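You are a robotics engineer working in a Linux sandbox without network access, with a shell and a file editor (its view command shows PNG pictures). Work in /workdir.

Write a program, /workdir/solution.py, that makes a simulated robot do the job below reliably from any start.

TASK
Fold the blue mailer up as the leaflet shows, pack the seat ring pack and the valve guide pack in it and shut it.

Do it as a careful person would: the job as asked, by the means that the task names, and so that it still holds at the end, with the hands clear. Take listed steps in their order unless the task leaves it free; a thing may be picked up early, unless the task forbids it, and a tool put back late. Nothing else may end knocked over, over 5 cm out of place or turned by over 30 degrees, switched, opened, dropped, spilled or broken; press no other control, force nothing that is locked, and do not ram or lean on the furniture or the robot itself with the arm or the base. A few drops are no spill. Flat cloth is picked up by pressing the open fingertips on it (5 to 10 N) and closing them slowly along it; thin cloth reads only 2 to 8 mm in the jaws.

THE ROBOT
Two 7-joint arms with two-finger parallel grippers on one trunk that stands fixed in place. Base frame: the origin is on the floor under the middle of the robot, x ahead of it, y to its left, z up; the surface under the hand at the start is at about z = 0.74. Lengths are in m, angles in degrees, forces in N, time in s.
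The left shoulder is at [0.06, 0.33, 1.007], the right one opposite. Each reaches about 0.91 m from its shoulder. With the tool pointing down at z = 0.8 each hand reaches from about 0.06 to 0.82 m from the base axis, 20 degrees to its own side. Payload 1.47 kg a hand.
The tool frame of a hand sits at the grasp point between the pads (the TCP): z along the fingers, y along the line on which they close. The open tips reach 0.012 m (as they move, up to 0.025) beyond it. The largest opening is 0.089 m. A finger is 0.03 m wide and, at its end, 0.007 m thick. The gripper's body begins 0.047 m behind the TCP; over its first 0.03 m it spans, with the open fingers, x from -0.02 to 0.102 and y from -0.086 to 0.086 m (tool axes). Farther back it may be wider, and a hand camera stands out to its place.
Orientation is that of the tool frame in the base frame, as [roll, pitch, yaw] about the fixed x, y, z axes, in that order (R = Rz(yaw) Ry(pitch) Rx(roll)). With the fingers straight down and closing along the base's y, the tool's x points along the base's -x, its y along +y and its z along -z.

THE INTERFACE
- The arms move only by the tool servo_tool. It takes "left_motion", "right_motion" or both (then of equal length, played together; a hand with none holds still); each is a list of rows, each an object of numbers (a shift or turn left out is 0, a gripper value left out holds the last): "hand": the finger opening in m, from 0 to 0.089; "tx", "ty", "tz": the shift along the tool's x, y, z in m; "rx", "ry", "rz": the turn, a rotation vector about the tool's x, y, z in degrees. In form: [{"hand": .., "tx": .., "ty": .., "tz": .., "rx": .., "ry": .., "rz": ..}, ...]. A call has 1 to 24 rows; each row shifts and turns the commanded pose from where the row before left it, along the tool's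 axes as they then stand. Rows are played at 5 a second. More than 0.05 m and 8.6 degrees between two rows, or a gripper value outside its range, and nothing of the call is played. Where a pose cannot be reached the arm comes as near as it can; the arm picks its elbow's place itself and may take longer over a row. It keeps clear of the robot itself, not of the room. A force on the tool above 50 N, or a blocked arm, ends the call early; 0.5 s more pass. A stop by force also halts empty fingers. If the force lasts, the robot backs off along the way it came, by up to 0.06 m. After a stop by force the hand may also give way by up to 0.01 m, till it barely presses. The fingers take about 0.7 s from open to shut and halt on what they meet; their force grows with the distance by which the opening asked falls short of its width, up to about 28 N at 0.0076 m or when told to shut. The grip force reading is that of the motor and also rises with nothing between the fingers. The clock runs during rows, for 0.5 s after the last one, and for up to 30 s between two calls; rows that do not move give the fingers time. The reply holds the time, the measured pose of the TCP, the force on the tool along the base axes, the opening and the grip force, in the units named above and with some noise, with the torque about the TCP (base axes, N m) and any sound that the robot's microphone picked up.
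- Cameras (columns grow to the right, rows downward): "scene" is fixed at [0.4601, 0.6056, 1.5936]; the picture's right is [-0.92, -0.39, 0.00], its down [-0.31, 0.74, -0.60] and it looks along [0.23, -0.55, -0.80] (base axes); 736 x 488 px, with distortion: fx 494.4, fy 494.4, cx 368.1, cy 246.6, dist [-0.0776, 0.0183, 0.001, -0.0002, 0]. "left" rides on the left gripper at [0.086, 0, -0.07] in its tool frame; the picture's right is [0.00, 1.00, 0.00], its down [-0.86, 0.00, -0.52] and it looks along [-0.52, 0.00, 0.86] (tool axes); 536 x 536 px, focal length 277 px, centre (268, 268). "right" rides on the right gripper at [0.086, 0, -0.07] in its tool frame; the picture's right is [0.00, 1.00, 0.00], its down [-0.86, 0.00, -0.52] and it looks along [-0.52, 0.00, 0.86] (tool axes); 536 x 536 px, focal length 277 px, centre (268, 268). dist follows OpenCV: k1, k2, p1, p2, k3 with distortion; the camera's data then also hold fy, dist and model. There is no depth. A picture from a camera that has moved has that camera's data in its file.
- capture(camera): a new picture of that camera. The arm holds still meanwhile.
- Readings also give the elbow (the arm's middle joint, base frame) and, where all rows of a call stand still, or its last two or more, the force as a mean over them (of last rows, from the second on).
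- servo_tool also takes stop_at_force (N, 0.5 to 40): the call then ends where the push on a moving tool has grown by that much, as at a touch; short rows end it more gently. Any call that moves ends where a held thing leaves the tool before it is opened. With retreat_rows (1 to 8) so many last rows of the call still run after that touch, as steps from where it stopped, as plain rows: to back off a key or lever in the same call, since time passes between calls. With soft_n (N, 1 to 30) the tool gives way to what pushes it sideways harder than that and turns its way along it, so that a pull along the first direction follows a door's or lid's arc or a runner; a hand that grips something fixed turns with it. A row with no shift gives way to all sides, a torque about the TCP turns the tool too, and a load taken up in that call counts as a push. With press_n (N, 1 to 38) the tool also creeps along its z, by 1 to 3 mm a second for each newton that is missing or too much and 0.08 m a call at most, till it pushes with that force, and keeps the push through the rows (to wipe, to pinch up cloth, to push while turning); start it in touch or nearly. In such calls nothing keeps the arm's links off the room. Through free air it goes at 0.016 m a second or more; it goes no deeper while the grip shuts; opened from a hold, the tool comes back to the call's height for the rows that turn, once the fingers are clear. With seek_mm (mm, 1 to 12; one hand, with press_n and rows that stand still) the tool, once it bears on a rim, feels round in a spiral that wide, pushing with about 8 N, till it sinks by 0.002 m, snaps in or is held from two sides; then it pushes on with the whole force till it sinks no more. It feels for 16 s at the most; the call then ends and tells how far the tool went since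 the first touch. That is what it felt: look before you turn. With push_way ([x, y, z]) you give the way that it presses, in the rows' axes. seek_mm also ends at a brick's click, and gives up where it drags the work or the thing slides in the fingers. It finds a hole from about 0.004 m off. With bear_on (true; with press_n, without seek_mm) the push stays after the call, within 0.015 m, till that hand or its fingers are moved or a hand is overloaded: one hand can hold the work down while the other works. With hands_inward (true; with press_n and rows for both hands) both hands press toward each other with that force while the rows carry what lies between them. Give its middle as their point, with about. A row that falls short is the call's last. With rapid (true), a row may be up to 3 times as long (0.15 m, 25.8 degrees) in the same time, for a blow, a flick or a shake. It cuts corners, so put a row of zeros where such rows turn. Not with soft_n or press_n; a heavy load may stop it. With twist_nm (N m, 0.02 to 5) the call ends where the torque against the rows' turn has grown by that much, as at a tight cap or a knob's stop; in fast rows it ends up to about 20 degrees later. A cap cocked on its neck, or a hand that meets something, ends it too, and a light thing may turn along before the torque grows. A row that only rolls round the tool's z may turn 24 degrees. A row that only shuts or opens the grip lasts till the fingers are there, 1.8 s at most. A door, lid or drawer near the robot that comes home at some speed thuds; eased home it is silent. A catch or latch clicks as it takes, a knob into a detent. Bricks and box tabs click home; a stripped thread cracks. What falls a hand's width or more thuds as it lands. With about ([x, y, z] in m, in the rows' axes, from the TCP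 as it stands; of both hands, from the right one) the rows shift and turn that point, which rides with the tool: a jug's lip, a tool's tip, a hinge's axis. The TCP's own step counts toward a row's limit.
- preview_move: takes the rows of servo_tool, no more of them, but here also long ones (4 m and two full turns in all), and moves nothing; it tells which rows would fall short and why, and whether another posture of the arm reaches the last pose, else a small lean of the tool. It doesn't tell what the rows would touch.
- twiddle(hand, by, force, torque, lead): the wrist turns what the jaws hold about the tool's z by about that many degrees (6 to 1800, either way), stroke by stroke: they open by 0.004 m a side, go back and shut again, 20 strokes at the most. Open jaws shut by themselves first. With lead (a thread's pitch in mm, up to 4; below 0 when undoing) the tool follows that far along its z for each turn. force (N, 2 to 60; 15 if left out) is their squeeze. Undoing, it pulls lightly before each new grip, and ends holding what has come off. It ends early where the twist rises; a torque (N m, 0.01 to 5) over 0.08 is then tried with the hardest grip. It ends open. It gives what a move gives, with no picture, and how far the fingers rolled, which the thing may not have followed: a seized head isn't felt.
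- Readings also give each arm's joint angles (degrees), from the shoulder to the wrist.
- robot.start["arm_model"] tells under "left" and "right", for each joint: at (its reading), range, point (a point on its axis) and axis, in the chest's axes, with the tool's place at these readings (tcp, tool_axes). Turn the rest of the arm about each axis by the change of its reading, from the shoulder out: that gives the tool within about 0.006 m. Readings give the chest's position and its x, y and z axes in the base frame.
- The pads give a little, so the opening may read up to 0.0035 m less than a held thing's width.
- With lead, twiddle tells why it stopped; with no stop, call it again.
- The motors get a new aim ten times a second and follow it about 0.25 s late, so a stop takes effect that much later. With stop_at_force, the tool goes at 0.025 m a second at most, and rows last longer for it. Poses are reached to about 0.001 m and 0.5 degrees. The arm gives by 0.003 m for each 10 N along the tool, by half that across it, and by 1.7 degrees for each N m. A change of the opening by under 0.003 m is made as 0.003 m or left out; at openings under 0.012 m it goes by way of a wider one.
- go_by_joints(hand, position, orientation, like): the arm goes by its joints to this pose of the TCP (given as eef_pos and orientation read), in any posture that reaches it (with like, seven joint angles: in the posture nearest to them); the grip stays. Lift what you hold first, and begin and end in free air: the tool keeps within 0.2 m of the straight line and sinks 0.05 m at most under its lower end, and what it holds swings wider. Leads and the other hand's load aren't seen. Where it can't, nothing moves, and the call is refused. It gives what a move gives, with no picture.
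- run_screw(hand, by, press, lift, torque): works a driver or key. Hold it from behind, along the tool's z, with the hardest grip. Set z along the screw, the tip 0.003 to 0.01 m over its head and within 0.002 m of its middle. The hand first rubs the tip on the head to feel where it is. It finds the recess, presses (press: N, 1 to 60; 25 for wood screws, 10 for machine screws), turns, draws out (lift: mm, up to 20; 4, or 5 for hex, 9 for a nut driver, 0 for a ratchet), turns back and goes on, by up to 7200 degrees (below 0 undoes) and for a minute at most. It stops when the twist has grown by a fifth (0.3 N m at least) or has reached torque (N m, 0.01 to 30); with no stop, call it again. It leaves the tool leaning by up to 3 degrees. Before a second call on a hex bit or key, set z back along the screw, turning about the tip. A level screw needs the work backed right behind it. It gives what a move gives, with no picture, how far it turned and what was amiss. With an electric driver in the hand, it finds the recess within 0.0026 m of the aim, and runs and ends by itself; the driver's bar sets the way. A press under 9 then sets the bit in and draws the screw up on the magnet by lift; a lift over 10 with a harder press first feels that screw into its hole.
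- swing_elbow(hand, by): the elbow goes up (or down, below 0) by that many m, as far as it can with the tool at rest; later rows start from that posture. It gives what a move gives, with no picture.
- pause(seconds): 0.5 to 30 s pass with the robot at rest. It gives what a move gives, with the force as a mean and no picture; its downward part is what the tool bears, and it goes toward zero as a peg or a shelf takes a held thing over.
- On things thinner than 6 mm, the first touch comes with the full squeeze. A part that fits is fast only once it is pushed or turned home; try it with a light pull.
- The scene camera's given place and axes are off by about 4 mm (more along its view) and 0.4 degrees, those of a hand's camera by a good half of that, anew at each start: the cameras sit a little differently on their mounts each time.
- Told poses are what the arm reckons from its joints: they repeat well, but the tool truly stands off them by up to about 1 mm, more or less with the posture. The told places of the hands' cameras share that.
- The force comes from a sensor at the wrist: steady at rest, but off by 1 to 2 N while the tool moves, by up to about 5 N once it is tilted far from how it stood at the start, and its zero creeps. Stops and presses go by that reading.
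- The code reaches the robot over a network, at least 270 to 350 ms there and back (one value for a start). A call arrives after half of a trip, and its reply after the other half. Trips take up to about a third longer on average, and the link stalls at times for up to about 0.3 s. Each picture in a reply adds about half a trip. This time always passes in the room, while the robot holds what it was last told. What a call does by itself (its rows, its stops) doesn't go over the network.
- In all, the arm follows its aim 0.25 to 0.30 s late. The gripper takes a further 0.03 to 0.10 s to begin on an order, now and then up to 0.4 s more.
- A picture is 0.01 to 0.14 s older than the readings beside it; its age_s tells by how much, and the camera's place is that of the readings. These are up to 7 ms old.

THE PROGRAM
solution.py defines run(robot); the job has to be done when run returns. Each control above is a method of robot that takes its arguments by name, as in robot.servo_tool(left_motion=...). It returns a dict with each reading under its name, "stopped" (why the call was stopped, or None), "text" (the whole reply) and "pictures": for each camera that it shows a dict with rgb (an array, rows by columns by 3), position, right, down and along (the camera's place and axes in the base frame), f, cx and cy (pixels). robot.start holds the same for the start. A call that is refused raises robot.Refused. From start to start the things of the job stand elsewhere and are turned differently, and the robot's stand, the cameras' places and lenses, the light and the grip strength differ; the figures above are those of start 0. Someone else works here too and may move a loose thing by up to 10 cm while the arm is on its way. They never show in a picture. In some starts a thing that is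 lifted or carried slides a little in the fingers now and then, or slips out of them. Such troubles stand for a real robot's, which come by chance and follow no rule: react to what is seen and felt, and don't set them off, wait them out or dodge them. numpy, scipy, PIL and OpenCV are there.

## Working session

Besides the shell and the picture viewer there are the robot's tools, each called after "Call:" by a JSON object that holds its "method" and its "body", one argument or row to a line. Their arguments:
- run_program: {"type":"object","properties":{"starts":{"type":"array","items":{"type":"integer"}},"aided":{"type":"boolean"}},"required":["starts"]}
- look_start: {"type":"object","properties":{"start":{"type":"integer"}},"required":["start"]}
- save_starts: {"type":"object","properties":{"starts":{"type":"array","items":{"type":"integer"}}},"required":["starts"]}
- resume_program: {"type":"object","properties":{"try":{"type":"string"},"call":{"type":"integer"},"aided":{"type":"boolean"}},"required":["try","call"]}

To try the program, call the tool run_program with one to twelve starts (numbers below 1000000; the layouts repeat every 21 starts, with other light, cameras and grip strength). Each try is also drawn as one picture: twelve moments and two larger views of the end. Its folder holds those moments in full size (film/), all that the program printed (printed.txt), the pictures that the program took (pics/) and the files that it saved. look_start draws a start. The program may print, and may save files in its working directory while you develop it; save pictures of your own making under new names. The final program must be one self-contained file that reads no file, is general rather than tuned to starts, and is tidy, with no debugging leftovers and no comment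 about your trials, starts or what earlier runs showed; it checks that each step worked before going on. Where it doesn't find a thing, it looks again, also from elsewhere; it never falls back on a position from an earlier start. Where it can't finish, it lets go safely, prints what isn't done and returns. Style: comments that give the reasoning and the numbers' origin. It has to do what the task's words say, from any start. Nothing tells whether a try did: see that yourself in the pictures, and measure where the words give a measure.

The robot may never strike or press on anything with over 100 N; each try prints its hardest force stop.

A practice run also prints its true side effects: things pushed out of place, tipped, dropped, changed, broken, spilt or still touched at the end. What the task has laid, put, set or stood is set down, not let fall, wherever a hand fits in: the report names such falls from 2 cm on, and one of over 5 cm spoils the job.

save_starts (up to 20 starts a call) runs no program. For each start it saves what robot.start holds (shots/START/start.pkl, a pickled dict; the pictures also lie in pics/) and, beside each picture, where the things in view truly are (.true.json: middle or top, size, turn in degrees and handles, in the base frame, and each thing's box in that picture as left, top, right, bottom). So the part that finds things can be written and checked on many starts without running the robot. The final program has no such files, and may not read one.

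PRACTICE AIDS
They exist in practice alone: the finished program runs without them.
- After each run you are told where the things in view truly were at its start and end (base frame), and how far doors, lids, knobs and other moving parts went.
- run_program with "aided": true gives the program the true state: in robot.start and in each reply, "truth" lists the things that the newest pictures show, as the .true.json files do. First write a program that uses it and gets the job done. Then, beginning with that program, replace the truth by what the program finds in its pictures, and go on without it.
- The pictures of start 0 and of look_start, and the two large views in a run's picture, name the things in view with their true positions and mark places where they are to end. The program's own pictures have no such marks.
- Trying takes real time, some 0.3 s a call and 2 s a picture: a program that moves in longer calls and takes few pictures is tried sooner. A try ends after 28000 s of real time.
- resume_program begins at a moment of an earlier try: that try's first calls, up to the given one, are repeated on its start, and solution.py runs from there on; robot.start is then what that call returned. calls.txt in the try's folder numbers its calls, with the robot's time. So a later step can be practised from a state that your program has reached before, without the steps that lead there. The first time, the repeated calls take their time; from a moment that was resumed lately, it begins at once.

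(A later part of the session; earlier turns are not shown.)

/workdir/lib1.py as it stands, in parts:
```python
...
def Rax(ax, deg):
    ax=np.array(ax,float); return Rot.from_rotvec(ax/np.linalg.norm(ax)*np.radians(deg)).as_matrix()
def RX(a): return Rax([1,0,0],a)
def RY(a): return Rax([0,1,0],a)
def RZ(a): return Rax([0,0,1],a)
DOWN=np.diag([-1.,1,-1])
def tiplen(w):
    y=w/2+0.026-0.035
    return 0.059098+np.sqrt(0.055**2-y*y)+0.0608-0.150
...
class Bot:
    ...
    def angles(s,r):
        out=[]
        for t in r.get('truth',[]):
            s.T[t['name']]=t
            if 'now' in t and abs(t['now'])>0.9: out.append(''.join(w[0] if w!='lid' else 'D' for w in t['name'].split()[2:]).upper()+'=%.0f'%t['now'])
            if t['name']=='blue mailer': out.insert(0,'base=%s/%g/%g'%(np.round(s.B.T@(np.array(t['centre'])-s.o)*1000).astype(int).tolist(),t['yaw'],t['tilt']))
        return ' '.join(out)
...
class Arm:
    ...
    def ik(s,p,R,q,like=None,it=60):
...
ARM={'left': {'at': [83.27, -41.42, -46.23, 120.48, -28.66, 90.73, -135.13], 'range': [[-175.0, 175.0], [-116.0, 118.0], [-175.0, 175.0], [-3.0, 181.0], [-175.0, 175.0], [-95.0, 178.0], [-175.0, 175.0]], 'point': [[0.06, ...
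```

View /workdir/pics/a.png

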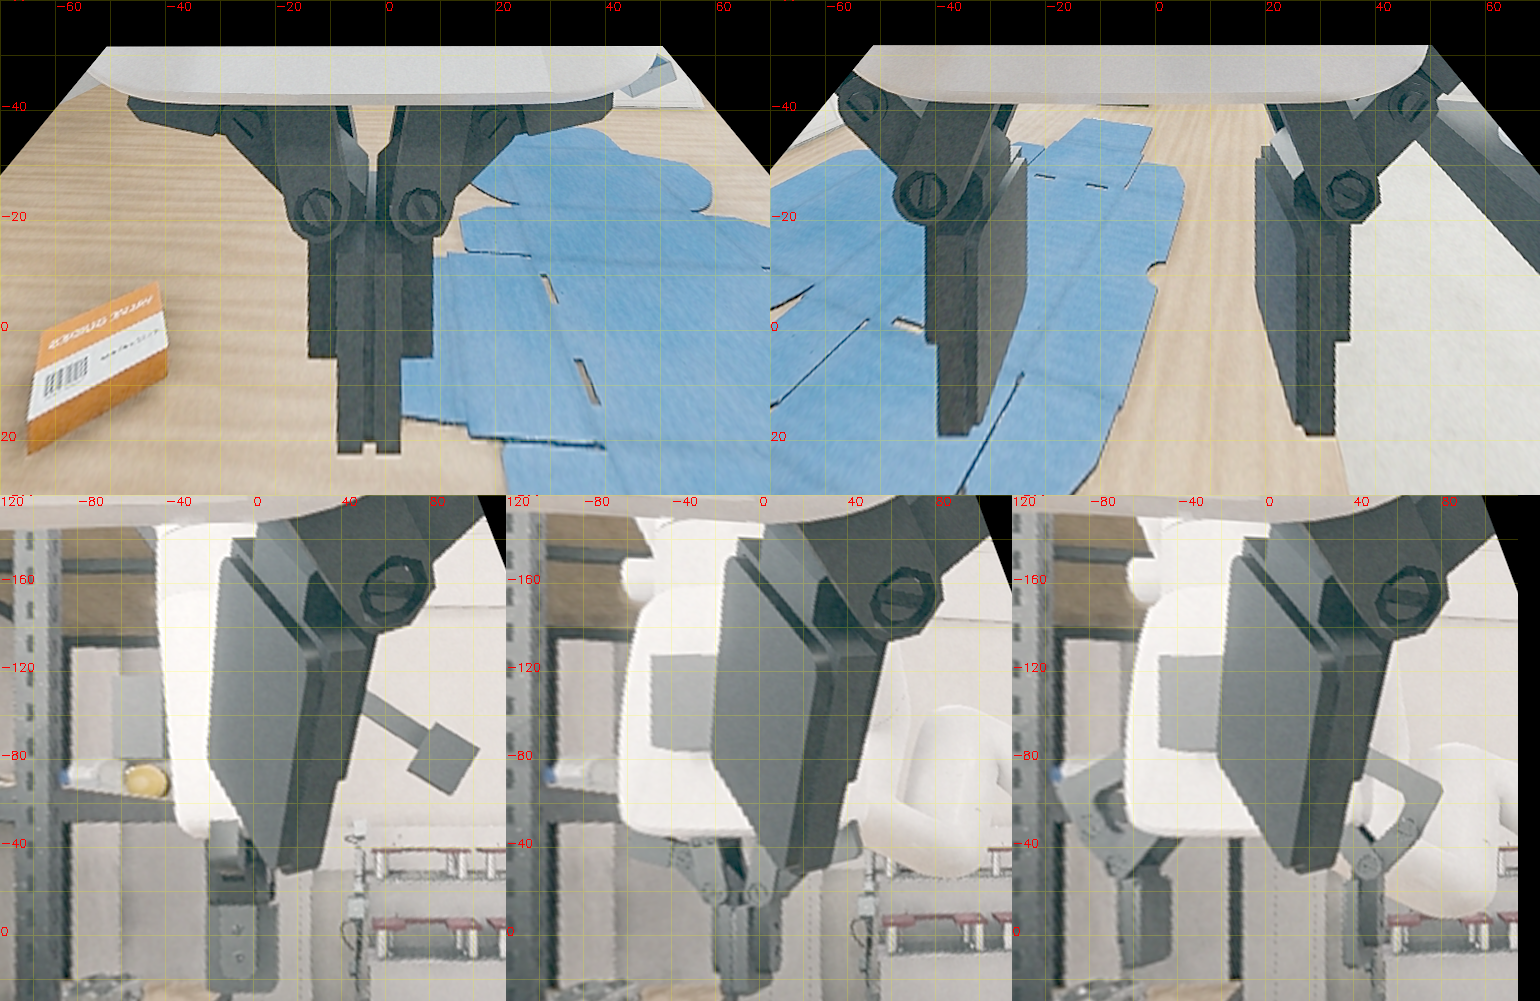

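```bash
cd /workdir; ls; cat lib1.py; cat solution.py | tail -n 80
```

```text
lib0.py
lib1.py
ortho.py
ov.py
pics
prof.py
runs
shots
solution.py
start0
import numpy as np, cv2, json, pickle
from scipy.spatial.transform import Rotation as Rot
HANDS=('left','right')
def Rm(rpy): return Rot.from_euler('xyz', rpy, degrees=True).as_matrix()
def rpy(R): return [float(a) for a in Rot.from_matrix(R).as_euler('xyz', degrees=True)]
def Rax(ax, deg):
    ax=np.array(ax,float); return Rot.from_rotvec(ax/np.linalg.norm(ax)*np.radians(deg)).as_matrix()
def RX(a): return Rax([1,0,0],a)
def RY(a): return Rax([0,1,0],a)
def RZ(a): return Rax([0,0,1],a)
DOWN=np.diag([-1.,1,-1])
def tiplen(w):
    y=w/2+0.026-0.035
    return 0.059098+np.sqrt(0.055**2-y*y)+0.0608-0.150
LOG=open('log.txt','w')
def log(*a):
    print(*[np.round(x,4).tolist() if isinstance(x,np.ndarray) else (round(x,4) if isinstance(x,float) else x) for x in a],file=LOG); LOG.flush()
SHORT={'blue mailer':'base'}
class Bot:
    def __init__(s, robot):
        s.r=robot; s.last=robot.start; s.n=0
        if 'left_eef_pos' not in s.last: s.last=robot.pause(seconds=0.5)
        s.cmd={h:s.meas(h) for h in HANDS}; s.w={h:s.last[h+'_width'] for h in HANDS}
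        s.o=np.zeros(3); s.B=np.eye(3); s.snaps=[]; s.T={}
    def meas(s,h): return np.array(s.last[h+'_eef_pos'],float),Rm(s.last[h+'_orientation'])
    def frame(s,o,deg): s.o=np.array(o,float); s.B=RZ(deg)
    def pose(s,tip,R=DOWN,w=0.0,off=(0,0,0)):
        "tip in mm in the box frame; off = point on the hand relative to the middle of the tips (mm, tool axes)"
        Rw=s.B@R
        return (s.o+s.B@np.array(tip,float)/1000-Rw@(np.array([0,0,tiplen(w)])+np.array(off)/1000),Rw,w)
    def tip(s,h):
        p,R=s.meas(h); return np.round(s.B.T@(p+R[:,2]*tiplen(s.last[h+'_width'])-s.o)*1000,1)
    def force(s,h): return np.round(s.B.T@np.array(s.last[h+'_ft_force']),1)
    def need(s,a,b,step,ang):
        return max(1,int(np.ceil(max(np.linalg.norm(b[0]-a[0])/step,np.degrees(Rot.from_matrix(a[1].T@b[1]).magnitude())/ang)-1e-6)))
    def go(s,left=None,right=None,step=0.03,ang=8,still=0,**kw):
        way={h:(v if isinstance(v,list) else [v]) for h,v in (('left',left),('right',right)) if v is not None}
        m=max(len(v) for v in way.values())
        for h in way: way[h]=[(*s.cmd[h],s.w[h])]+way[h]+[way[h][-1]]*(m-len(way[h]))
        seq={h:[way[h][0]] for h in way}
        for i in range(m):
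            n=max(s.need(v[i],v[i+1],step,ang) for v in way.values())
            for h,v in way.items():
                a,b=v[i],v[i+1]; rv=Rot.from_matrix(a[1].T@b[1]).as_rotvec()
                for k in range(1,n+1):
                    f=k/n; seq[h].append((a[0]+(b[0]-a[0])*f,a[1]@Rot.from_rotvec(rv*f).as_matrix(),a[2]+(b[2]-a[2])*f))
        for h in seq: seq[h]+=[seq[h][-1]]*still
        N=len(next(iter(seq.values())))-1
        for i in range(0,N,24):
            arg={}
            for h,v in seq.items():
                rows=[]
                for a,b in zip(v[i:i+24],v[i+1:i+25]):
                    d=a[1].T@(b[0]-a[0]); r=Rot.from_matrix(a[1].T@b[1]).as_rotvec(degrees=True)
                    row=dict(zip(('tx','ty','tz','rx','ry','rz'),map(float,[*d,*r])))
                    if abs(b[2]-a[2])>1e-6: row['hand']=float(np.clip(b[2],0,0.089))
                    rows.append(row); e=b
                arg[h+'_motion']=rows; s.cmd[h]=e[:2]; s.w[h]=e[2]
            s.last=s.r.servo_tool(**arg,**kw); s.n+=1
            extra=[l for l in s.last['text'].split('\n') if not l.startswith(('t:','left_','right_','chest')) and 'joints allow' not in l]
            if extra: log('   !',' | '.join(extra))
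            bad=s.last['stopped'] or 'out of reach' in s.last['text']
            if bad or 'press_n' in kw or 'soft_n' in kw:
                for h in seq: s.cmd[h]=s.meas(h)
            else:
                for h in seq:
                    p,R=s.meas(h)
                    if np.linalg.norm(s.last[h+'_ft_force'])<1.2 and (np.linalg.norm(p-s.cmd[h][0])>0.002 or Rot.from_matrix(R.T@s.cmd[h][1]).magnitude()>0.015): s.sync(h)
            if bad: return False
        return True
    def sync(s,h):
        p,R=s.meas(h); log('   sync',h,(p-s.cmd[h][0])*1000,np.degrees(Rot.from_matrix(R.T@s.cmd[h][1]).magnitude())); s.cmd[h]=(p,R)
    def st(s,tag,hands=HANDS):
        log(tag,'t=%.0f'%s.last['t'],*[x for h in hands for x in (h[0].upper(),s.tip(h),s.force(h))],s.angles(s.last))
    def angles(s,r):
        out=[]
        for t in r.get('truth',[]):
            s.T[t['name']]=t
            if 'now' in t and abs(t['now'])>0.9: out.append(''.join(w[0] if w!='lid' else 'D' for w in t['name'].split()[2:]).upper()+'=%.0f'%t['now'])
            if t['name']=='blue mailer': out.insert(0,'base=%s/%g/%g'%(np.round(s.B.T@(np.array(t['centre'])-s.o)*1000).astype(int).tolist(),t['yaw'],t['tilt']))
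        return ' '.join(out)
    def snap(s,tag,cams=('scene',)):
        for c in cams:
            r=s.r.capture(camera=c); P=r['pictures'][c]; im=P['rgb'][:,:,::-1].copy()
            if c=='scene':
                d=s.o+[0,0,0.05]-P['position']; z=d@P['along']; x=P['f']*d@P['right']/z+P['cx']; y=P['f']*d@P['down']/z+P['cy']; k=P['f']*0.19/z
                im=cv2.warpAffine(im,np.array([[200/k,0,200-x*200/k],[0,200/k,200-y*200/k]]),(400,400),flags=cv2.INTER_CUBIC)
            else: im=cv2.resize(im[::-1,::-1],(400,400),interpolation=cv2.INTER_AREA)
            cv2.putText(im,tag+' '+c[0],(3,16),0,.55,(0,0,255),2); s.snaps.append(im)
            log('snap',tag,c,s.angles(r))
        ims=s.snaps+[s.snaps[0]*0]*(-len(s.snaps)%4)
        cv2.imwrite('snaps.png',np.vstack([np.hstack(ims[i:i+4]) for i in range(0,len(ims),4)]))
def reframe(b):
    t=[t for t in b.r.capture(camera='scene')['truth'] if t['name']=='blue mailer'][0]
    b.frame([*t['centre'][:2],0.74],t['yaw']+90); log('frame',t['centre'],t['yaw'])
class Arm:
    def __init__(s,m):
        s.q0=np.radians(m['at']); s.ax=np.array(m['axis'],float); s.ax/=np.linalg.norm(s.ax,axis=1)[:,None]
        s.pt=np.array(m['point'],float)+[0,0,1.007]; s.p0=np.array(m['tcp'])+[0,0,1.007]
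        s.R0=Rot.from_matrix(np.array(m['tool_axes']).T).as_matrix(); s.lim=np.radians(m['range'])
    def fk(s,q):
        R=np.eye(3);t=np.zeros(3);A=[];Pt=[]
        Rs=Rot.from_rotvec(s.ax*(q-s.q0)[:,None]).as_matrix()
        for i in range(7):
            A.append(R@s.ax[i]);Pt.append(R@s.pt[i]+t)
            t=t+R@(s.pt[i]-Rs[i]@s.pt[i]); R=R@Rs[i]
        p=R@s.p0+t; A=np.array(A);Pt=np.array(Pt)
        return p,R@s.R0,np.vstack([np.cross(A,p-Pt).T,A.T*0.3]),Pt
    def ik(s,p,R,q,like=None,it=60):
        q=np.radians(np.array(q,float))
        for k in range(it):
            pc,Rc,J,_=s.fk(q); e=np.r_[p-pc,0.3*Rot.from_matrix(R@Rc.T).as_rotvec()]
            if np.linalg.norm(e)<1e-4 and (like is None or k>25): break
            Ji=J.T@np.linalg.inv(J@J.T+1e-4*np.eye(6)); dq=Ji@e
            if like is not None and k<25: dq+=(np.eye(7)-Ji@J)@(np.radians(like)-q)*0.3
            q=np.clip(q+dq/max(1,np.abs(dq).max()/0.3),s.lim[:,0],s.lim[:,1])
        return np.degrees(q),np.linalg.norm(e)
def jump(b,h,pose,like):
    a=Arm(ARM[h]); q,e=a.ik(pose[0],pose[1],like,like)
    b.last=b.r.go_by_joints(hand=h,position=[float(x) for x in pose[0]],orientation=rpy(pose[1]),like=[float(x) for x in q])
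    b.cmd[h]=b.meas(h); log('jump',h,q.round(),round(e,4),b.last[h+'_joint angles'],(b.cmd[h][0]-pose[0])*1000)
ARM={'left': {'at': [83.27, -41.42, -46.23, 120.48, -28.66, 90.73, -135.13], 'range': [[-175.0, 175.0], [-116.0, 118.0], [-175.0, 175.0], [-3.0, 181.0], [-175.0, 175.0], [-95.0, 178.0], [-175.0, 175.0]], 'point': [[0.06, 0.33, 0.0], [0.06, 0.33, 0.0], [0.0373, 0.5225, 0.2197], [0.0781, 0.4999, 0.2437], [0.3466, 0.2856, 0.3166], [0.3466, 0.2856, 0.3166], [0.4008, 0.2321, 0.2197]], 'axis': [[0.0, 0.0, -1.0], [0.9931, 0.1172, 0.0], [0.0775, -0.657, -0.7499], [0.6236, 0.6188, -0.4777], [-0.7097, 0.7044, -0.0141], [0.7044, 0.7098, 0.002], [-0.0024, -0.0005, 1.0]], 'slides': [False, False, False, False, False, False, False], 'tcp': [0.4011, 0.2322, 0.0699], 'tool_axes': [[-1.0, -0.0016, -0.0024], [-0.0016, 1.0, 0.0005], [0.0024, 0.0005, -1.0]]}, 'right': {'at': [23.19, 1.3, 4.53, 103.41, -0.1, 75.3, -152.18], 'range': [[-175.0, 175.0], [-116.0, 118.0], [-175.0, 175.0], [-3.0, 181.0], [-175.0, 175.0], [-95.0, 178.0], [-175.0, 175.0]], 'point': [[0.06, -0.33, 0.0], [0.06, -0.33, 0.0], [0.0661, -0.3274, 0.2929], [0.1126, -0.303, 0.2917], [0.4233, -0.1397, 0.2797], [0.4233, -0.1397, 0.2797], [0.4905, -0.1044, 0.1827]], 'axis': [[0.0, 0.0, 1.0], [-0.3937, 0.9192, 0.0], [0.0209, 0.0089, 0.9997], [-0.4651, 0.8853, 0.0018], [0.856, 0.4502, -0.2539], [-0.4655, 0.8851, 0.0], [-0.0002, -0.0001, -1.0]], 'slides': [False, False, False, False, False, False, False], 'tcp': [0.4905, -0.1044, 0.0329], 'tool_axes': [[-1.0, 0.0014, 0.0002], [0.0014, 1.0, -0.0001], [-0.0002, -0.0001, -1.0]]}}
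            if bad or 'press_n' in kw or 'soft_n' in kw:
                for h in seq: s.cmd[h]=s.meas(h)
            else:
                for h in seq:
                    p,R=s.meas(h)
                    if np.linalg.norm(s.last[h+'_ft_force'])<1.2 and (np.linalg.norm(p-s.cmd[h][0])>0.002 or Rot.from_matrix(R.T@s.cmd[h][1]).magnitude()>0.015): s.sync(h)
            if bad: return False
        return True
    def sync(s,h):
        p,R=s.meas(h); log('   sync',h,(p-s.cmd[h][0])*1000,np.degrees(Rot.from_matrix(R.T@s.cmd[h][1]).magnitude())); s.cmd[h]=(p,R)
    def st(s,tag,hands=HANDS):
        log(tag,'t=%.0f'%s.last['t'],*[x for h in hands for x in (h[0].upper(),s.tip(h),s.force(h))],s.angles(s.last))
    def angles(s,r):
        out=[]
        for t in r.get('truth',[]):
            s.T[t['name']]=t
            if 'now' in t and abs(t['now'])>0.9: out.append(''.join(w[0] if w!='lid' else 'D' for w in t['name'].split()[2:]).upper()+'=%.0f'%t['now'])
            if t['name']=='blue mailer': out.insert(0,'base=%s/%g/%g'%(np.round(s.B.T@(np.array(t['centre'])-s.o)*1000).astype(int).tolist(),t['yaw'],t['tilt']))
        return ' '.join(out)
    def snap(s,tag,cams=('scene',)):
        for c in cams:
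            r=s.r.capture(camera=c); P=r['pictures'][c]; im=P['rgb'][:,:,::-1].copy()
            if c=='scene':
                d=s.o+[0,0,0.05]-P['position']; z=d@P['along']; x=P['f']*d@P['right']/z+P['cx']; y=P['f']*d@P['down']/z+P['cy']; k=P['f']*0.19/z
                im=cv2.warpAffine(im,np.array([[200/k,0,200-x*200/k],[0,200/k,200-y*200/k]]),(400,400),flags=cv2.INTER_CUBIC)
            else: im=cv2.resize(im[::-1,::-1],(400,400),interpolation=cv2.INTER_AREA)
            cv2.putText(im,tag+' '+c[0],(3,16),0,.55,(0,0,255),2); s.snaps.append(im)
            log('snap',tag,c,s.angles(r))
        ims=s.snaps+[s.snaps[0]*0]*(-len(s.snaps)%4)
        cv2.imwrite('snaps.png',np.vstack([np.hstack(ims[i:i+4]) for i in range(0,len(ims),4)]))
def reframe(b):
    t=[t for t in b.r.capture(camera='scene')['truth'] if t['name']=='blue mailer'][0]
    b.frame([*t['centre'][:2],0.74],t['yaw']+90); log('frame',t['centre'],t['yaw'])
class Arm:
    def __init__(s,m):
        s.q0=np.radians(m['at']); s.ax=np.array(m['axis'],float); s.ax/=np.linalg.norm(s.ax,axis=1)[:,None]
        s.pt=np.array(m['point'],float)+[0,0,1.007]; s.p0=np.array(m['tcp'])+[0,0,1.007]
        s.R0=Rot.from_matrix(np.array(m['tool_axes']).T).as_matrix(); s.lim=np.radians(m['range'])
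    def fk(s,q):
        R=np.eye(3);t=np.zeros(3);A=[];Pt=[]
        Rs=Rot.from_rotvec(s.ax*(q-s.q0)[:,None]).as_matrix()
        for i in range(7):
            A.append(R@s.ax[i]);Pt.append(R@s.pt[i]+t)
            t=t+R@(s.pt[i]-Rs[i]@s.pt[i]); R=R@Rs[i]
        p=R@s.p0+t; A=np.array(A);Pt=np.array(Pt)
        return p,R@s.R0,np.vstack([np.cross(A,p-Pt).T,A.T*0.3]),Pt
    def ik(s,p,R,q,like=None,it=60):
        q=np.radians(np.array(q,float))
        for k in range(it):
            pc,Rc,J,_=s.fk(q); e=np.r_[p-pc,0.3*Rot.from_matrix(R@Rc.T).as_rotvec()]
            if np.linalg.norm(e)<1e-4 and (like is None or k>25): break
            Ji=J.T@np.linalg.inv(J@J.T+1e-4*np.eye(6)); dq=Ji@e
            if like is not None and k<25: dq+=(np.eye(7)-Ji@J)@(np.radians(like)-q)*0.3
            q=np.clip(q+dq/max(1,np.abs(dq).max()/0.3),s.lim[:,0],s.lim[:,1])
        return np.degrees(q),np.linalg.norm(e)
def jump(b,h,pose,like):
    a=Arm(ARM[h]); q,e=a.ik(pose[0],pose[1],like,like)
    b.last=b.r.go_by_joints(hand=h,position=[float(x) for x in pose[0]],orientation=rpy(pose[1]),like=[float(x) for x in q])
    b.cmd[h]=b.meas(h); log('jump',h,q.round(),round(e,4),b.last[h+'_joint angles'],(b.cmd[h][0]-pose[0])*1000)
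ARM={'left': {'at': [83.27, -41.42, -46.23, 120.48, -28.66, 90.73, -135.13], 'range': [[-175.0, 175.0], [-116.0, 118.0], [-175.0, 175.0], [-3.0, 181.0], [-175.0, 175.0], [-95.0, 178.0], [-175.0, 175.0]], 'point': [[0.06, 0.33, 0.0], [0.06, 0.33, 0.0], [0.0373, 0.5225, 0.2197], [0.0781, 0.4999, 0.2437], [0.3466, 0.2856, 0.3166], [0.3466, 0.2856, 0.3166], [0.4008, 0.2321, 0.2197]], 'axis': [[0.0, 0.0, -1.0], [0.9931, 0.1172, 0.0], [0.0775, -0.657, -0.7499], [0.6236, 0.6188, -0.4777], [-0.7097, 0.7044, -0.0141], [0.7044, 0.7098, 0.002], [-0.0024, -0.0005, 1.0]], 'slides': [False, False, False, False, False, False, False], 'tcp': [0.4011, 0.2322, 0.0699], 'tool_axes': [[-1.0, -0.0016, -0.0024], [-0.0016, 1.0, 0.0005], [0.0024, 0.0005, -1.0]]}, 'right': {'at': [23.19, 1.3, 4.53, 103.41, -0.1, 75.3, -152.18], 'range': [[-175.0, 175.0], [-116.0, 118.0], [-175.0, 175.0], [-3.0, 181.0], [-175.0, 175.0], [-95.0, 178.0], [-175.0, 175.0]], 'point': [[0.06, -0.33, 0.0], [0.06, -0.33, 0.0], [0.0661, -0.3274, 0.2929], [0.1126, -0.303, 0.2917], [0.4233, -0.1397, 0.2797], [0.4233, -0.1397, 0.2797], [0.4905, -0.1044, 0.1827]], 'axis': [[0.0, 0.0, 1.0], [-0.3937, 0.9192, 0.0], [0.0209, 0.0089, 0.9997], [-0.4651, 0.8853, 0.0018], [0.856, 0.4502, -0.2539], [-0.4655, 0.8851, 0.0], [-0.0002, -0.0001, -1.0]], 'slides': [False, False, False, False, False, False, False], 'tcp': [0.4905, -0.1044, 0.0329], 'tool_axes': [[-1.0, 0.0014, 0.0002], [0.0014, 1.0, -0.0001], [-0.0002, -0.0001, -1.0]]}}
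def run(robot):
    b=Bot(robot); reframe(b); P=b.pose
    RL=RX(-35)@DOWN
    R0=RZ(-90)@DOWN
    W=0.089; off=(0,-47,0); R=RY(-45)@R0
    def Q(u,z,R=R): return P([u,-50,z],R,W,off=off)
    def pt(): return b.tip('right')+np.round(b.B.T@b.meas('right')[1]@off,1)
    def S(tag): log(tag,pt(),b.force('right'),b.force('left'),b.angles(b.last))
    def A(a,L=44,t=-45): return Q(-52.5-L*np.cos(np.radians(a))-3*np.sin(np.radians(a)),1.5+L*np.sin(np.radians(a))-3*np.cos(np.radians(a)),RY(t)@R0)
    def arc(a0,a1,st=0.01): b.go(right=[A(a) for a in np.linspace(a0,a1,int(abs(a1-a0)/10)+2)],step=st,still=3)
    arc(60,15); S('back')
    b.go(left=[P([5,60,20],RL),P([25,55,20],RL)]); reframe(b)
    b.go(left=P([25,55,-4],RL),step=0.004,still=2); b.st('hold')
    for a,dw in [(100,0),(100,0),(100,20),(120,0),(140,0),(155,0),(170,0),(170,20)]:
        reframe(b); arc(20,a); S('to %d'%a)
        if dw: b.last=robot.pause(seconds=dw); S('  dwelt')
        if a==155: b.snap('a',('scene','left','right'))
        arc(a,20); S('  back')
    b.last=robot.pause(seconds=30); S('  30s')
    b.snap('b',('scene',))
```

View /workdir/start0/pics/000_scene.png

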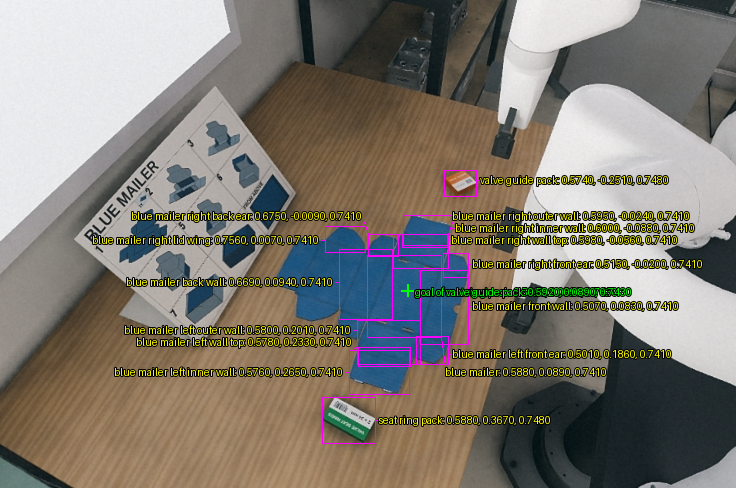

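```bash
cd /workdir; cat > lay.py <<'E'
import json,glob,numpy as np
for s in range(20):
    T={}
    for f in glob.glob(f'shots/{s}/pics/*.true.json'):
        d=json.load(open(f)); 
        for t in (d if isinstance(d,list) else d.get('things',d.get('truth',[]))): T[t['name']]=t
    def g(n):
        t=T.get(n); 
        return '%6.3f %6.3f %5.0f'%(*t['centre'][:2],t['yaw']) if t else ' '*19
    oth=[n for n in T if 'mailer' not in n and 'pack' not in n]
    print(s,g('blue mailer'),'|',g('seat ring pack'),'|',g('valve guide pack'),'|',[(n,np.round(T[n].get('centre',T[n].get('top')),2).tolist(),T[n].get('yaw')) for n in oth])
E
python3 lay.py; cat ortho.py; cat runs/015_start0/calls.txt | head -5; ls runs/015_start0
```

```text
0  0.588  0.089   -86 |  0.588  0.367    -5 |  0.574 -0.251  -126 | []
1  0.628  0.103   175 |  0.598  0.402   154 |  0.610 -0.218   135 | []
2  0.537 -0.014  -121 |  0.609  0.274   -83 |  0.591 -0.291  -166 | []
3  0.578  0.183  -120 |  0.569  0.422  -152 |  0.559 -0.172   140 | []
4  0.573  0.007   -64 |  0.566  0.300   155 |  0.576 -0.297  -145 | []
5  0.487  0.059   -76 |  0.549  0.328   125 |  0.566 -0.239  -136 | []
6  0.598  0.060  -145 |  0.590  0.333    32 |  0.596 -0.251    13 | []
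7  0.541  0.053   -70 |  0.558  0.325   -87 |  0.490 -0.277    11 | []
8  0.534 -0.029    19 |  0.522  0.375   -79 |  0.515 -0.260   -85 | []
9  0.552  0.039   -71 |  0.670  0.307   -76 |  0.594 -0.258    38 | []
10  0.536 -0.079   -83 |  0.518  0.280  -133 |  0.516 -0.324  -141 | []
11  0.557 -0.120   -60 |  0.600  0.276   117 |  0.608 -0.404    81 | []
12  0.498 -0.029   -70 |  0.545  0.272    92 |  0.592 -0.339   136 | []
13  0.453 -0.072  -106 |  0.542  0.298    38 |  0.516 -0.335   -24 | []
14  0.440  0.065   -59 |  0.495  0.361    54 |  0.526 -0.215     1 | []
15  0.524  0.014   -80 |  0.603  0.374   -40 |  0.610 -0.277  -108 | []
16  0.577 -0.025  -123 |  0.616  0.241   -98 |  0.640 -0.357  -151 | []
17  0.521 -0.019   -41 |  0.599  0.285  -161 |  0.567 -0.284   137 | []
18  0.493 -0.064   -67 |  0.542  0.222  -178 |  0.546 -0.328  -164 | []
19  0.619  0.129   -72 |  0.660  0.369    36 |  0.629 -0.207   132 | []
import cv2,numpy as np,json
def cam(p):
    c=json.load(open(p+'.json')); c['rgb']=cv2.imread(p+'.png'); return c
def proj(c,P):
    d=P-np.array(c['position']); x=d@np.array(c['right']); y=d@np.array(c['down']); z=d@np.array(c['along'])
    x=x/z;y=y/z
    if 'dist' in c:
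        k1,k2,p1,p2,k3=c['dist']; r=x*x+y*y; g=1+k1*r+k2*r*r+k3*r**3
        x,y=x*g+2*p1*x*y+p2*(r+2*x*x), y*g+p1*(r+2*y*y)+2*p2*x*y
    return np.stack([c['f']*x+c['cx'],c.get('fy',c['f'])*y+c['cy']],-1)
def ortho(c,o,th,ur,vr,s=4000,z=0.743):
    u=np.arange(ur[1],ur[0],-1/s); v=np.arange(vr[1],vr[0],-1/s)
    U,V=np.meshgrid(u,v,indexing='ij')
    P=np.stack([o[0]+U*np.cos(th)-V*np.sin(th),o[1]+U*np.sin(th)+V*np.cos(th),U*0+z],-1)
    q=proj(c,P).astype(np.float32)
    im=cv2.remap(c['rgb'],q[...,0]-.5,q[...,1]-.5,cv2.INTER_CUBIC)
    ov=im.copy()
    for k in range(-30,31):
        y=int(round((ur[1]-k*.01)*s)); x=int(round((vr[1]-k*.01)*s))
        cv2.line(ov,(0,y),(im.shape[1],y),(255,255,255),1); cv2.line(ov,(x,0),(x,im.shape[0]),(255,255,255),1)
    im=cv2.addWeighted(im,.8,ov,.2,0)
    for k in range(-30,31,2):
        y=int(round((ur[1]-k*.01)*s)); x=int(round((vr[1]-k*.01)*s))
        cv2.putText(im,str(k*10),(0,y),0,.45,(0,0,0)); cv2.putText(im,str(k*10),(x,12),0,.45,(0,0,0))
    return im
if __name__=='__main__':
    o=(0.588,0.089);th=np.radians(4.0)
    a=ortho(cam('runs/004_start0/pics/006_left'),o,th,(-.12,.07),(-.22,.22))
    b=ortho(cam('runs/003_start0/pics/013_right'),o,th,(.04,.28),(-.22,.22))
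    cv2.imwrite('pics/a.png',np.vstack([b,a]))
1 3.0 s servo_tool
2 5.7 s go_by_joints
3 8.2 s servo_tool
4 10.2 s servo_tool
5 12.6 s servo_tool
calls.txt
film
film.png
log.txt
pics
printed.txt
snaps.png
solution.py
```

```bash
cd /workdir; cat > geo.py <<'E'
# ---------------------------------------------------------------- the blank
def _rect(u0,u1,v0,v1): return [(u0,v0),(u1,v0),(u1,v1),(u0,v1)]
def _both(half): return half+[(u,-v) for u,v in half[::-1]]
PANELS={
 'base':(None,None,0,_rect(-52.5,52.5,-83.5,83.5)),
 'front':('base',(-1,0),52.5,_both([(-98,0),(-101,8),(-109,11),(-109,80),(-52.5,80)])),
 'back':('base',(1,0),52.5,_rect(52.5,110.5,-80,80)),
 'lid':('back',(1,0),110.5,_rect(110.5,211.5,-72,72)),
 'tuck':('lid',(1,0),211.5,_both([(211.5,66.5),(245,66.5),(254,64),(260.5,57.5),(263,48.5)])),
}
for _s,_n in ((1,'L'),(-1,'R')):
    def _side(pts): return [(u,_s*v) for u,v in pts]
    _ear=[(54.5,80),(106,80),(105,103),(91,127),(57,127),(54.5,124)]
    PANELS['fear'+_n]=('front',(0,_s),80,_side([(-u,v) for u,v in _ear]))
    PANELS['bear'+_n]=('back',(0,_s),80,_side(_ear))
    PANELS['outer'+_n]=('base',(0,_s),83.5,_side(_rect(-52.5,52.5,83.5,141)))
    PANELS['top'+_n]=('outer'+_n,(0,_s),141,_side(_rect(-49.5,49.5,141,148)))
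    PANELS['inner'+_n]=('top'+_n,(0,_s),148,_side([(-49,148),(49,148),(46,203),(-46,203)]))
    PANELS['wing'+_n]=('lid',(0,_s),72,_side([(114,72),(205,72),(190,120),(158,120),(133,100),(117,82)]))
def fold(name,angles):
    "(R, t) that carries flat (u, v, z) of this panel to its folded place"
    parent,way,dist,_=PANELS[name]
    if parent is None: return np.eye(3),np.zeros(3)
    R0,t0=fold(parent,angles)
    way=np.array([*way,0.]); at=way*dist+[0,0,1.5]
    R=Rax(np.cross(way,[0,0,1]),angles.get(name,0))
    return R0@R,R0@(at-R@at)+t0
def spot(name,angles,u,v,z=0.):
    R,t=fold(name,angles); return R@[u,v,z]+t
def lean(out=0,near=0,spin=0):
    "left-hand orientation; spin 0: camera toward the robot, 90 inner, 180 forward, 270 outer"
    return RX(-out)@RY(-near)@RZ(spin)@DOWN
MIR=np.diag([1.,-1,1])
E
cat > chk.py <<'E'
import re
src=open('lib1.py').read().replace("LOG=open('log.txt','w')","LOG=None")
exec(src); exec(open('geo.py').read())
from scipy.spatial import cKDTree
def boxes(w):
    "hand as boxes in mm relative to the middle of the tips: (name,x0,x1,y0,y1,z0,z1)"
    h=w*500; tl=tiplen(w)*1000; B=[]
    for s in (1,-1):
        for d0,d1,t in ((0,18,7),(18,38,11),(38,48,17),(48,56,23),(56,62,30),(62,80,45-3*w/0.089)):
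            y=sorted([s*h,s*(h+t)]); B.append(('tip' if d0==0 else 'fin%d'%d0,-15,15,*y,-d1,-d0))
    for n,x0,x1,y,z0,z1 in (('body',-37,37,55,-150,-47),('dark',-62,-37,35,-120,-80),('cam',70,102,16,-97,-65),('brk',37,102,16,-150,-97),('wrist',-43,43,43,-290,-150)):
        B.append((n,x0,x1,-y,y,z0-tl,z1-tl))
    return B
_c={}
def cloud(w):
    k=round(w,3)
    if k not in _c:
        P=[];N=[]
        for n,*b in boxes(w):
            st=2.5 if n=='tip' or n.startswith('fin') else 5
            g=[np.linspace(b[i],b[i+1],max(2,int((b[i+1]-b[i])/st)+1)) for i in (0,2,4)]
            I=np.stack(np.meshgrid(*[np.arange(len(a)) for a in g],indexing='ij'),-1).reshape(-1,3)
            I=I[((I==0)|(I==[len(a)-1 for a in g])).any(1)]
            P.append(np.stack([g[i][I[:,i]] for i in range(3)],-1)); N+=[n]*len(I)
        _c[k]=(np.vstack(P),np.array(N))
    return _c[k]
def pts(pose):
    tip,R,w=pose; P,N=cloud(w); return P@R.T+tip,N
def polydist(q,poly):
    poly=np.array(poly,float); a=poly; b=np.roll(poly,-1,0); e=b-a
    d=q[:,None]-a; t=np.clip((d*e).sum(-1)/(e*e).sum(-1),0,1); dist=np.linalg.norm(d-t[...,None]*e,axis=-1).min(1)
    c=((a[:,1]>q[:,None,1])!=(b[:,1]>q[:,None,1]))&(q[:,None,0]<a[:,0]+e[:,0]*(q[:,None,1]-a[:,1])/np.where(e[:,1]==0,1e-9,e[:,1]))
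    return np.where(c.sum(1)%2==1,0,dist)
def clear(pose,ang,lim=12,edge=None):
    P,N=pts(pose); out={}
    for n in PANELS:
        R,t=fold(n,ang); q=(P-t)@R; m=np.abs(q[:,2]-1.5)<lim+2
        if not m.any(): continue
        d=np.hypot(polydist(q[m,:2],PANELS[n][3]),np.maximum(0,np.abs(q[m,2]-1.5)-1.5))
        for part in set(N[m][d<lim]): out[(n,part)]=d[N[m]==part].min()
    z=P[:,2] if edge is None else np.where(P[:,0]>edge,P[:,2],np.hypot(P[:,0]-edge,np.maximum(P[:,2],0)))
    for part in set(N[z<lim]): out[('table',part)]=z[N==part].min()
    res={}
    for (n,part),d in out.items():
        k=(n,'fin' if part.startswith('fin') else part)
        if k not in res or d<res[k][0]: res[k]=(d,part)
    return ' '.join('%s/%s=%.0f'%(k[0],p,d) for k,(d,p) in sorted(res.items(),key=lambda x:x[1][0]))
def apart(a,b):
    P,N=pts(a);Q,M=pts(b); d,i=cKDTree(P).query(Q); j=d.argmin(); return '%s-%s=%.0f'%(N[i[j]],M[j],d[j])
def mir(p): return (MIR@p[0],MIR@p[1]@MIR,p[2])
LIKE=[20,20,0,90,0,70,-150]
def reach(path,centres=((0.40,-0.08),(0.40,0.12),(0.53,-0.08),(0.53,0.12)),like=LIKE,hand='left'):
    a=Arm(ARM[hand]); 
    for c in centres:
        q=np.array(like,float); Q=[];E=[]
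        for i,(tip,R,w) in enumerate(path):
            p=np.array([*c,0.74])+np.array(tip)/1000-R[:,2]*tiplen(w)
            q,e=a.ik(p,R,q,like if i==0 else None,it=120 if i==0 else 40); Q.append(q);E.append(e)
        Q=np.array(Q); print(c,'err %.0fmm'%(max(E)*1000),' '.join('%d..%d'%(lo,hi) for lo,hi in zip(Q.min(0),Q.max(0))))
def draw(states,fn='pics/d.png',S=0.9):
    "states: list of (angles,[poses]); views from the front, the left and above"
    cols=[]
    for ang,poses in states:
        col=[]
        for V in (np.array([[0,-1,0],[0,0,-1],[1,0,0]]),np.array([[1,0,0],[0,0,-1],[0,-1,0]]),np.array([[0,-1,0],[-1,0,0],[0,0,-1]])):
            im=np.full((300,400,3),255,np.uint8); o=np.array([200,270 if V[1,2] else 190])
            def px(P): return np.round((P@V.T)[:,:2]*S+o).astype(np.int32)
            if V[1,2]: cv2.line(im,(0,270),(400,270),(0,120,200),1)
            for k,(tip,R,w) in enumerate(poses):
                for n,*b in boxes(w):
                    C=np.array([[x,y,z] for x in b[:2] for y in b[2:4] for z in b[4:]])@R.T+tip
                    cv2.polylines(im,[cv2.convexHull(px(C))],True,[(0,0,200),(0,150,0)][k],1)
            for n in PANELS:
                cv2.polylines(im,[px(np.array([spot(n,ang,u,v,1.5) for u,v in PANELS[n][3]]))],True,(200,60,0),1)
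            col.append(im)
        cols.append(np.vstack(col))
    cv2.imwrite(fn,np.hstack(cols))
E
cat > t1.py <<'E'
exec(open('chk.py').read())
A=np.array
print('Z: holder (left) on back wall')
for out,near,spin in ((30,-10,180),(30,-15,180),(25,-15,270),(20,-20,180)):
    H=(A([88,45,3.]),lean(out,near,spin),0)
    P,N=pts(H); print(out,near,spin,'max base angle',np.degrees(np.arctan2(P[:,2],52.5+3-P[:,0])).min().round())
    reach([H],like=[20,20,0,90,0,70,-150+spin])
print('wing grip (left hand)')
for el,r in ((30,174),(45,174)):
  for spin in (0,180):
    path=[]
    for a in range(45,146,10):
        ang={'back':a}; R,t=fold('wingL',ang)
        z=A([-np.sin(np.radians(el)),-np.cos(np.radians(el)),0]); x=A([np.cos(np.radians(el)),-np.sin(np.radians(el)),0])*(1 if spin else -1)
        Rh=R@np.stack([x,np.cross(z,x),z],1)
        path.append((spot('wingL',ang,165,92,1.5),Rh,0.003))
    print(el,spin,clear(path[0],{'back':45}),'|',clear(path[-1],{'back':145}))
    reach(path[4:]+path[::-1],like=[20,20,0,90,0,70,-60 if spin else 120])
E
python3 t1.py
```

```text
Z: holder (left) on back wall
30 -10 180 max base angle -180.0
(0.4, -0.08) err 0mm 9..9 35..35 23..23 112..112 33..33 33..33 -1..-1
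(0.4, 0.12) err 0mm 0..0 24..24 9..9 124..124 39..39 45..45 -26..-26
(0.53, -0.08) err 0mm 10..10 53..53 19..19 78..78 21..21 50..50 5..5
(0.53, 0.12) err 0mm -6..-6 44..44 14..14 92..92 25..25 55..55 -14..-14
30 -15 180 max base angle -180.0
(0.4, -0.08) err 0mm 9..9 37..37 21..21 107..107 31..31 41..41 -1..-1
(0.4, 0.12) err 0mm -1..-1 27..27 9..9 119..119 34..34 51..51 -22..-22
(0.53, -0.08) err 0mm 10..10 58..58 18..18 69..69 20..20 59..59 6..6
(0.53, 0.12) err 0mm -5..-5 48..48 13..13 84..84 22..22 63..63 -11..-11
25 -15 270 max base angle -180.0
(0.4, -0.08) err 0mm 13..13 37..37 19..19 105..105 25..25 43..43 96..96
(0.4, 0.12) err 0mm 0..0 26..26 8..8 119..119 29..29 50..50 73..73
(0.53, -0.08) err 0mm 13..13 58..58 15..15 66..66 16..16 61..61 100..100
(0.53, 0.12) err 0mm -2..-2 47..47 11..11 84..84 19..19 63..63 82..82
20 -20 180 max base angle -180.0
(0.4, -0.08) err 0mm 16..16 40..40 16..16 97..97 20..20 53..53 12..12
(0.4, 0.12) err 0mm 3..3 29..29 7..7 113..113 22..22 56..56 -8..-8
(0.53, -0.08) err 0mm 17..17 67..67 13..13 48..48 13..13 76..76 16..16
(0.53, 0.12) err 0mm 0..0 51..51 10..10 74..74 14..14 72..72 -1..-1
wing grip (left hand)
30 0 wingL/fin18=0 wingL/tip=0 | wingL/fin18=0 wingL/tip=0
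(0.4, -0.08) err 0mm 7..18 1..43 2..9 95..163 65..142 48..81 -55..89
(0.4, 0.12) err 0mm -12..-5 0..45 -13..-7 92..164 54..88 67..98 -52..81
(0.53, -0.08) err 0mm -6..0 20..73 15..26 44..140 50..127 42..88 -50..110
(0.53, 0.12) err 0mm -27..-13 16..80 7..11 29..143 47..92 63..109 -42..107
30 180 wingL/fin18=0 wingL/tip=0 | wingL/fin18=0 wingL/tip=0
(0.4, -0.08) err 217mm 13..129 1..74 -89..6 95..168 82..175 48..127 -175..-90
(0.4, 0.12) err 299mm -15..-5 0..45 -11..-3 92..164 52..87 67..96 -175..-97
(0.53, -0.08) err 73mm -4..102 18..85 -84..24 44..148 66..167 43..119 -175..-69
(0.53, 0.12) err 249mm -79..-16 17..82 7..70 32..143 23..88 32..103 -175..-67
45 0 wingL/fin18=0 wingL/tip=0 lid/tip=9 | wingL/fin18=0 wingL/tip=0 lid/tip=9
(0.4, -0.08) err 0mm 9..23 -3..47 3..19 83..163 50..171 25..84 -62..100
(0.4, 0.12) err 0mm 0..6 -17..46 -18..-9 83..176 45..108 44..100 -52..86
(0.53, -0.08) err 29mm -5..5 14..90 16..46 10..142 8..153 21..103 -60..127
(0.53, 0.12) err 30mm -16..-9 5..89 4..38 10..152 9..113 45..117 -47..116
45 180 wingL/fin18=0 wingL/tip=0 lid/tip=9 | wingL/fin18=0 wingL/tip=0 lid/tip=9
(0.4, -0.08) err 110mm -134..23 -63..10 6..125 81..165 66..175 25..114 -175..-88
(0.4, 0.12) err 292mm -144..6 -92..6 -12..92 80..179 51..139 44..146 -175..-106
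(0.53, -0.08) err 59mm -2..115 13..93 -104..30 7..149 49..164 22..115 -175..-53
(0.53, 0.12) err 262mm -13..79 5..91 -103..10 7..153 46..153 45..129 -175..-63
```

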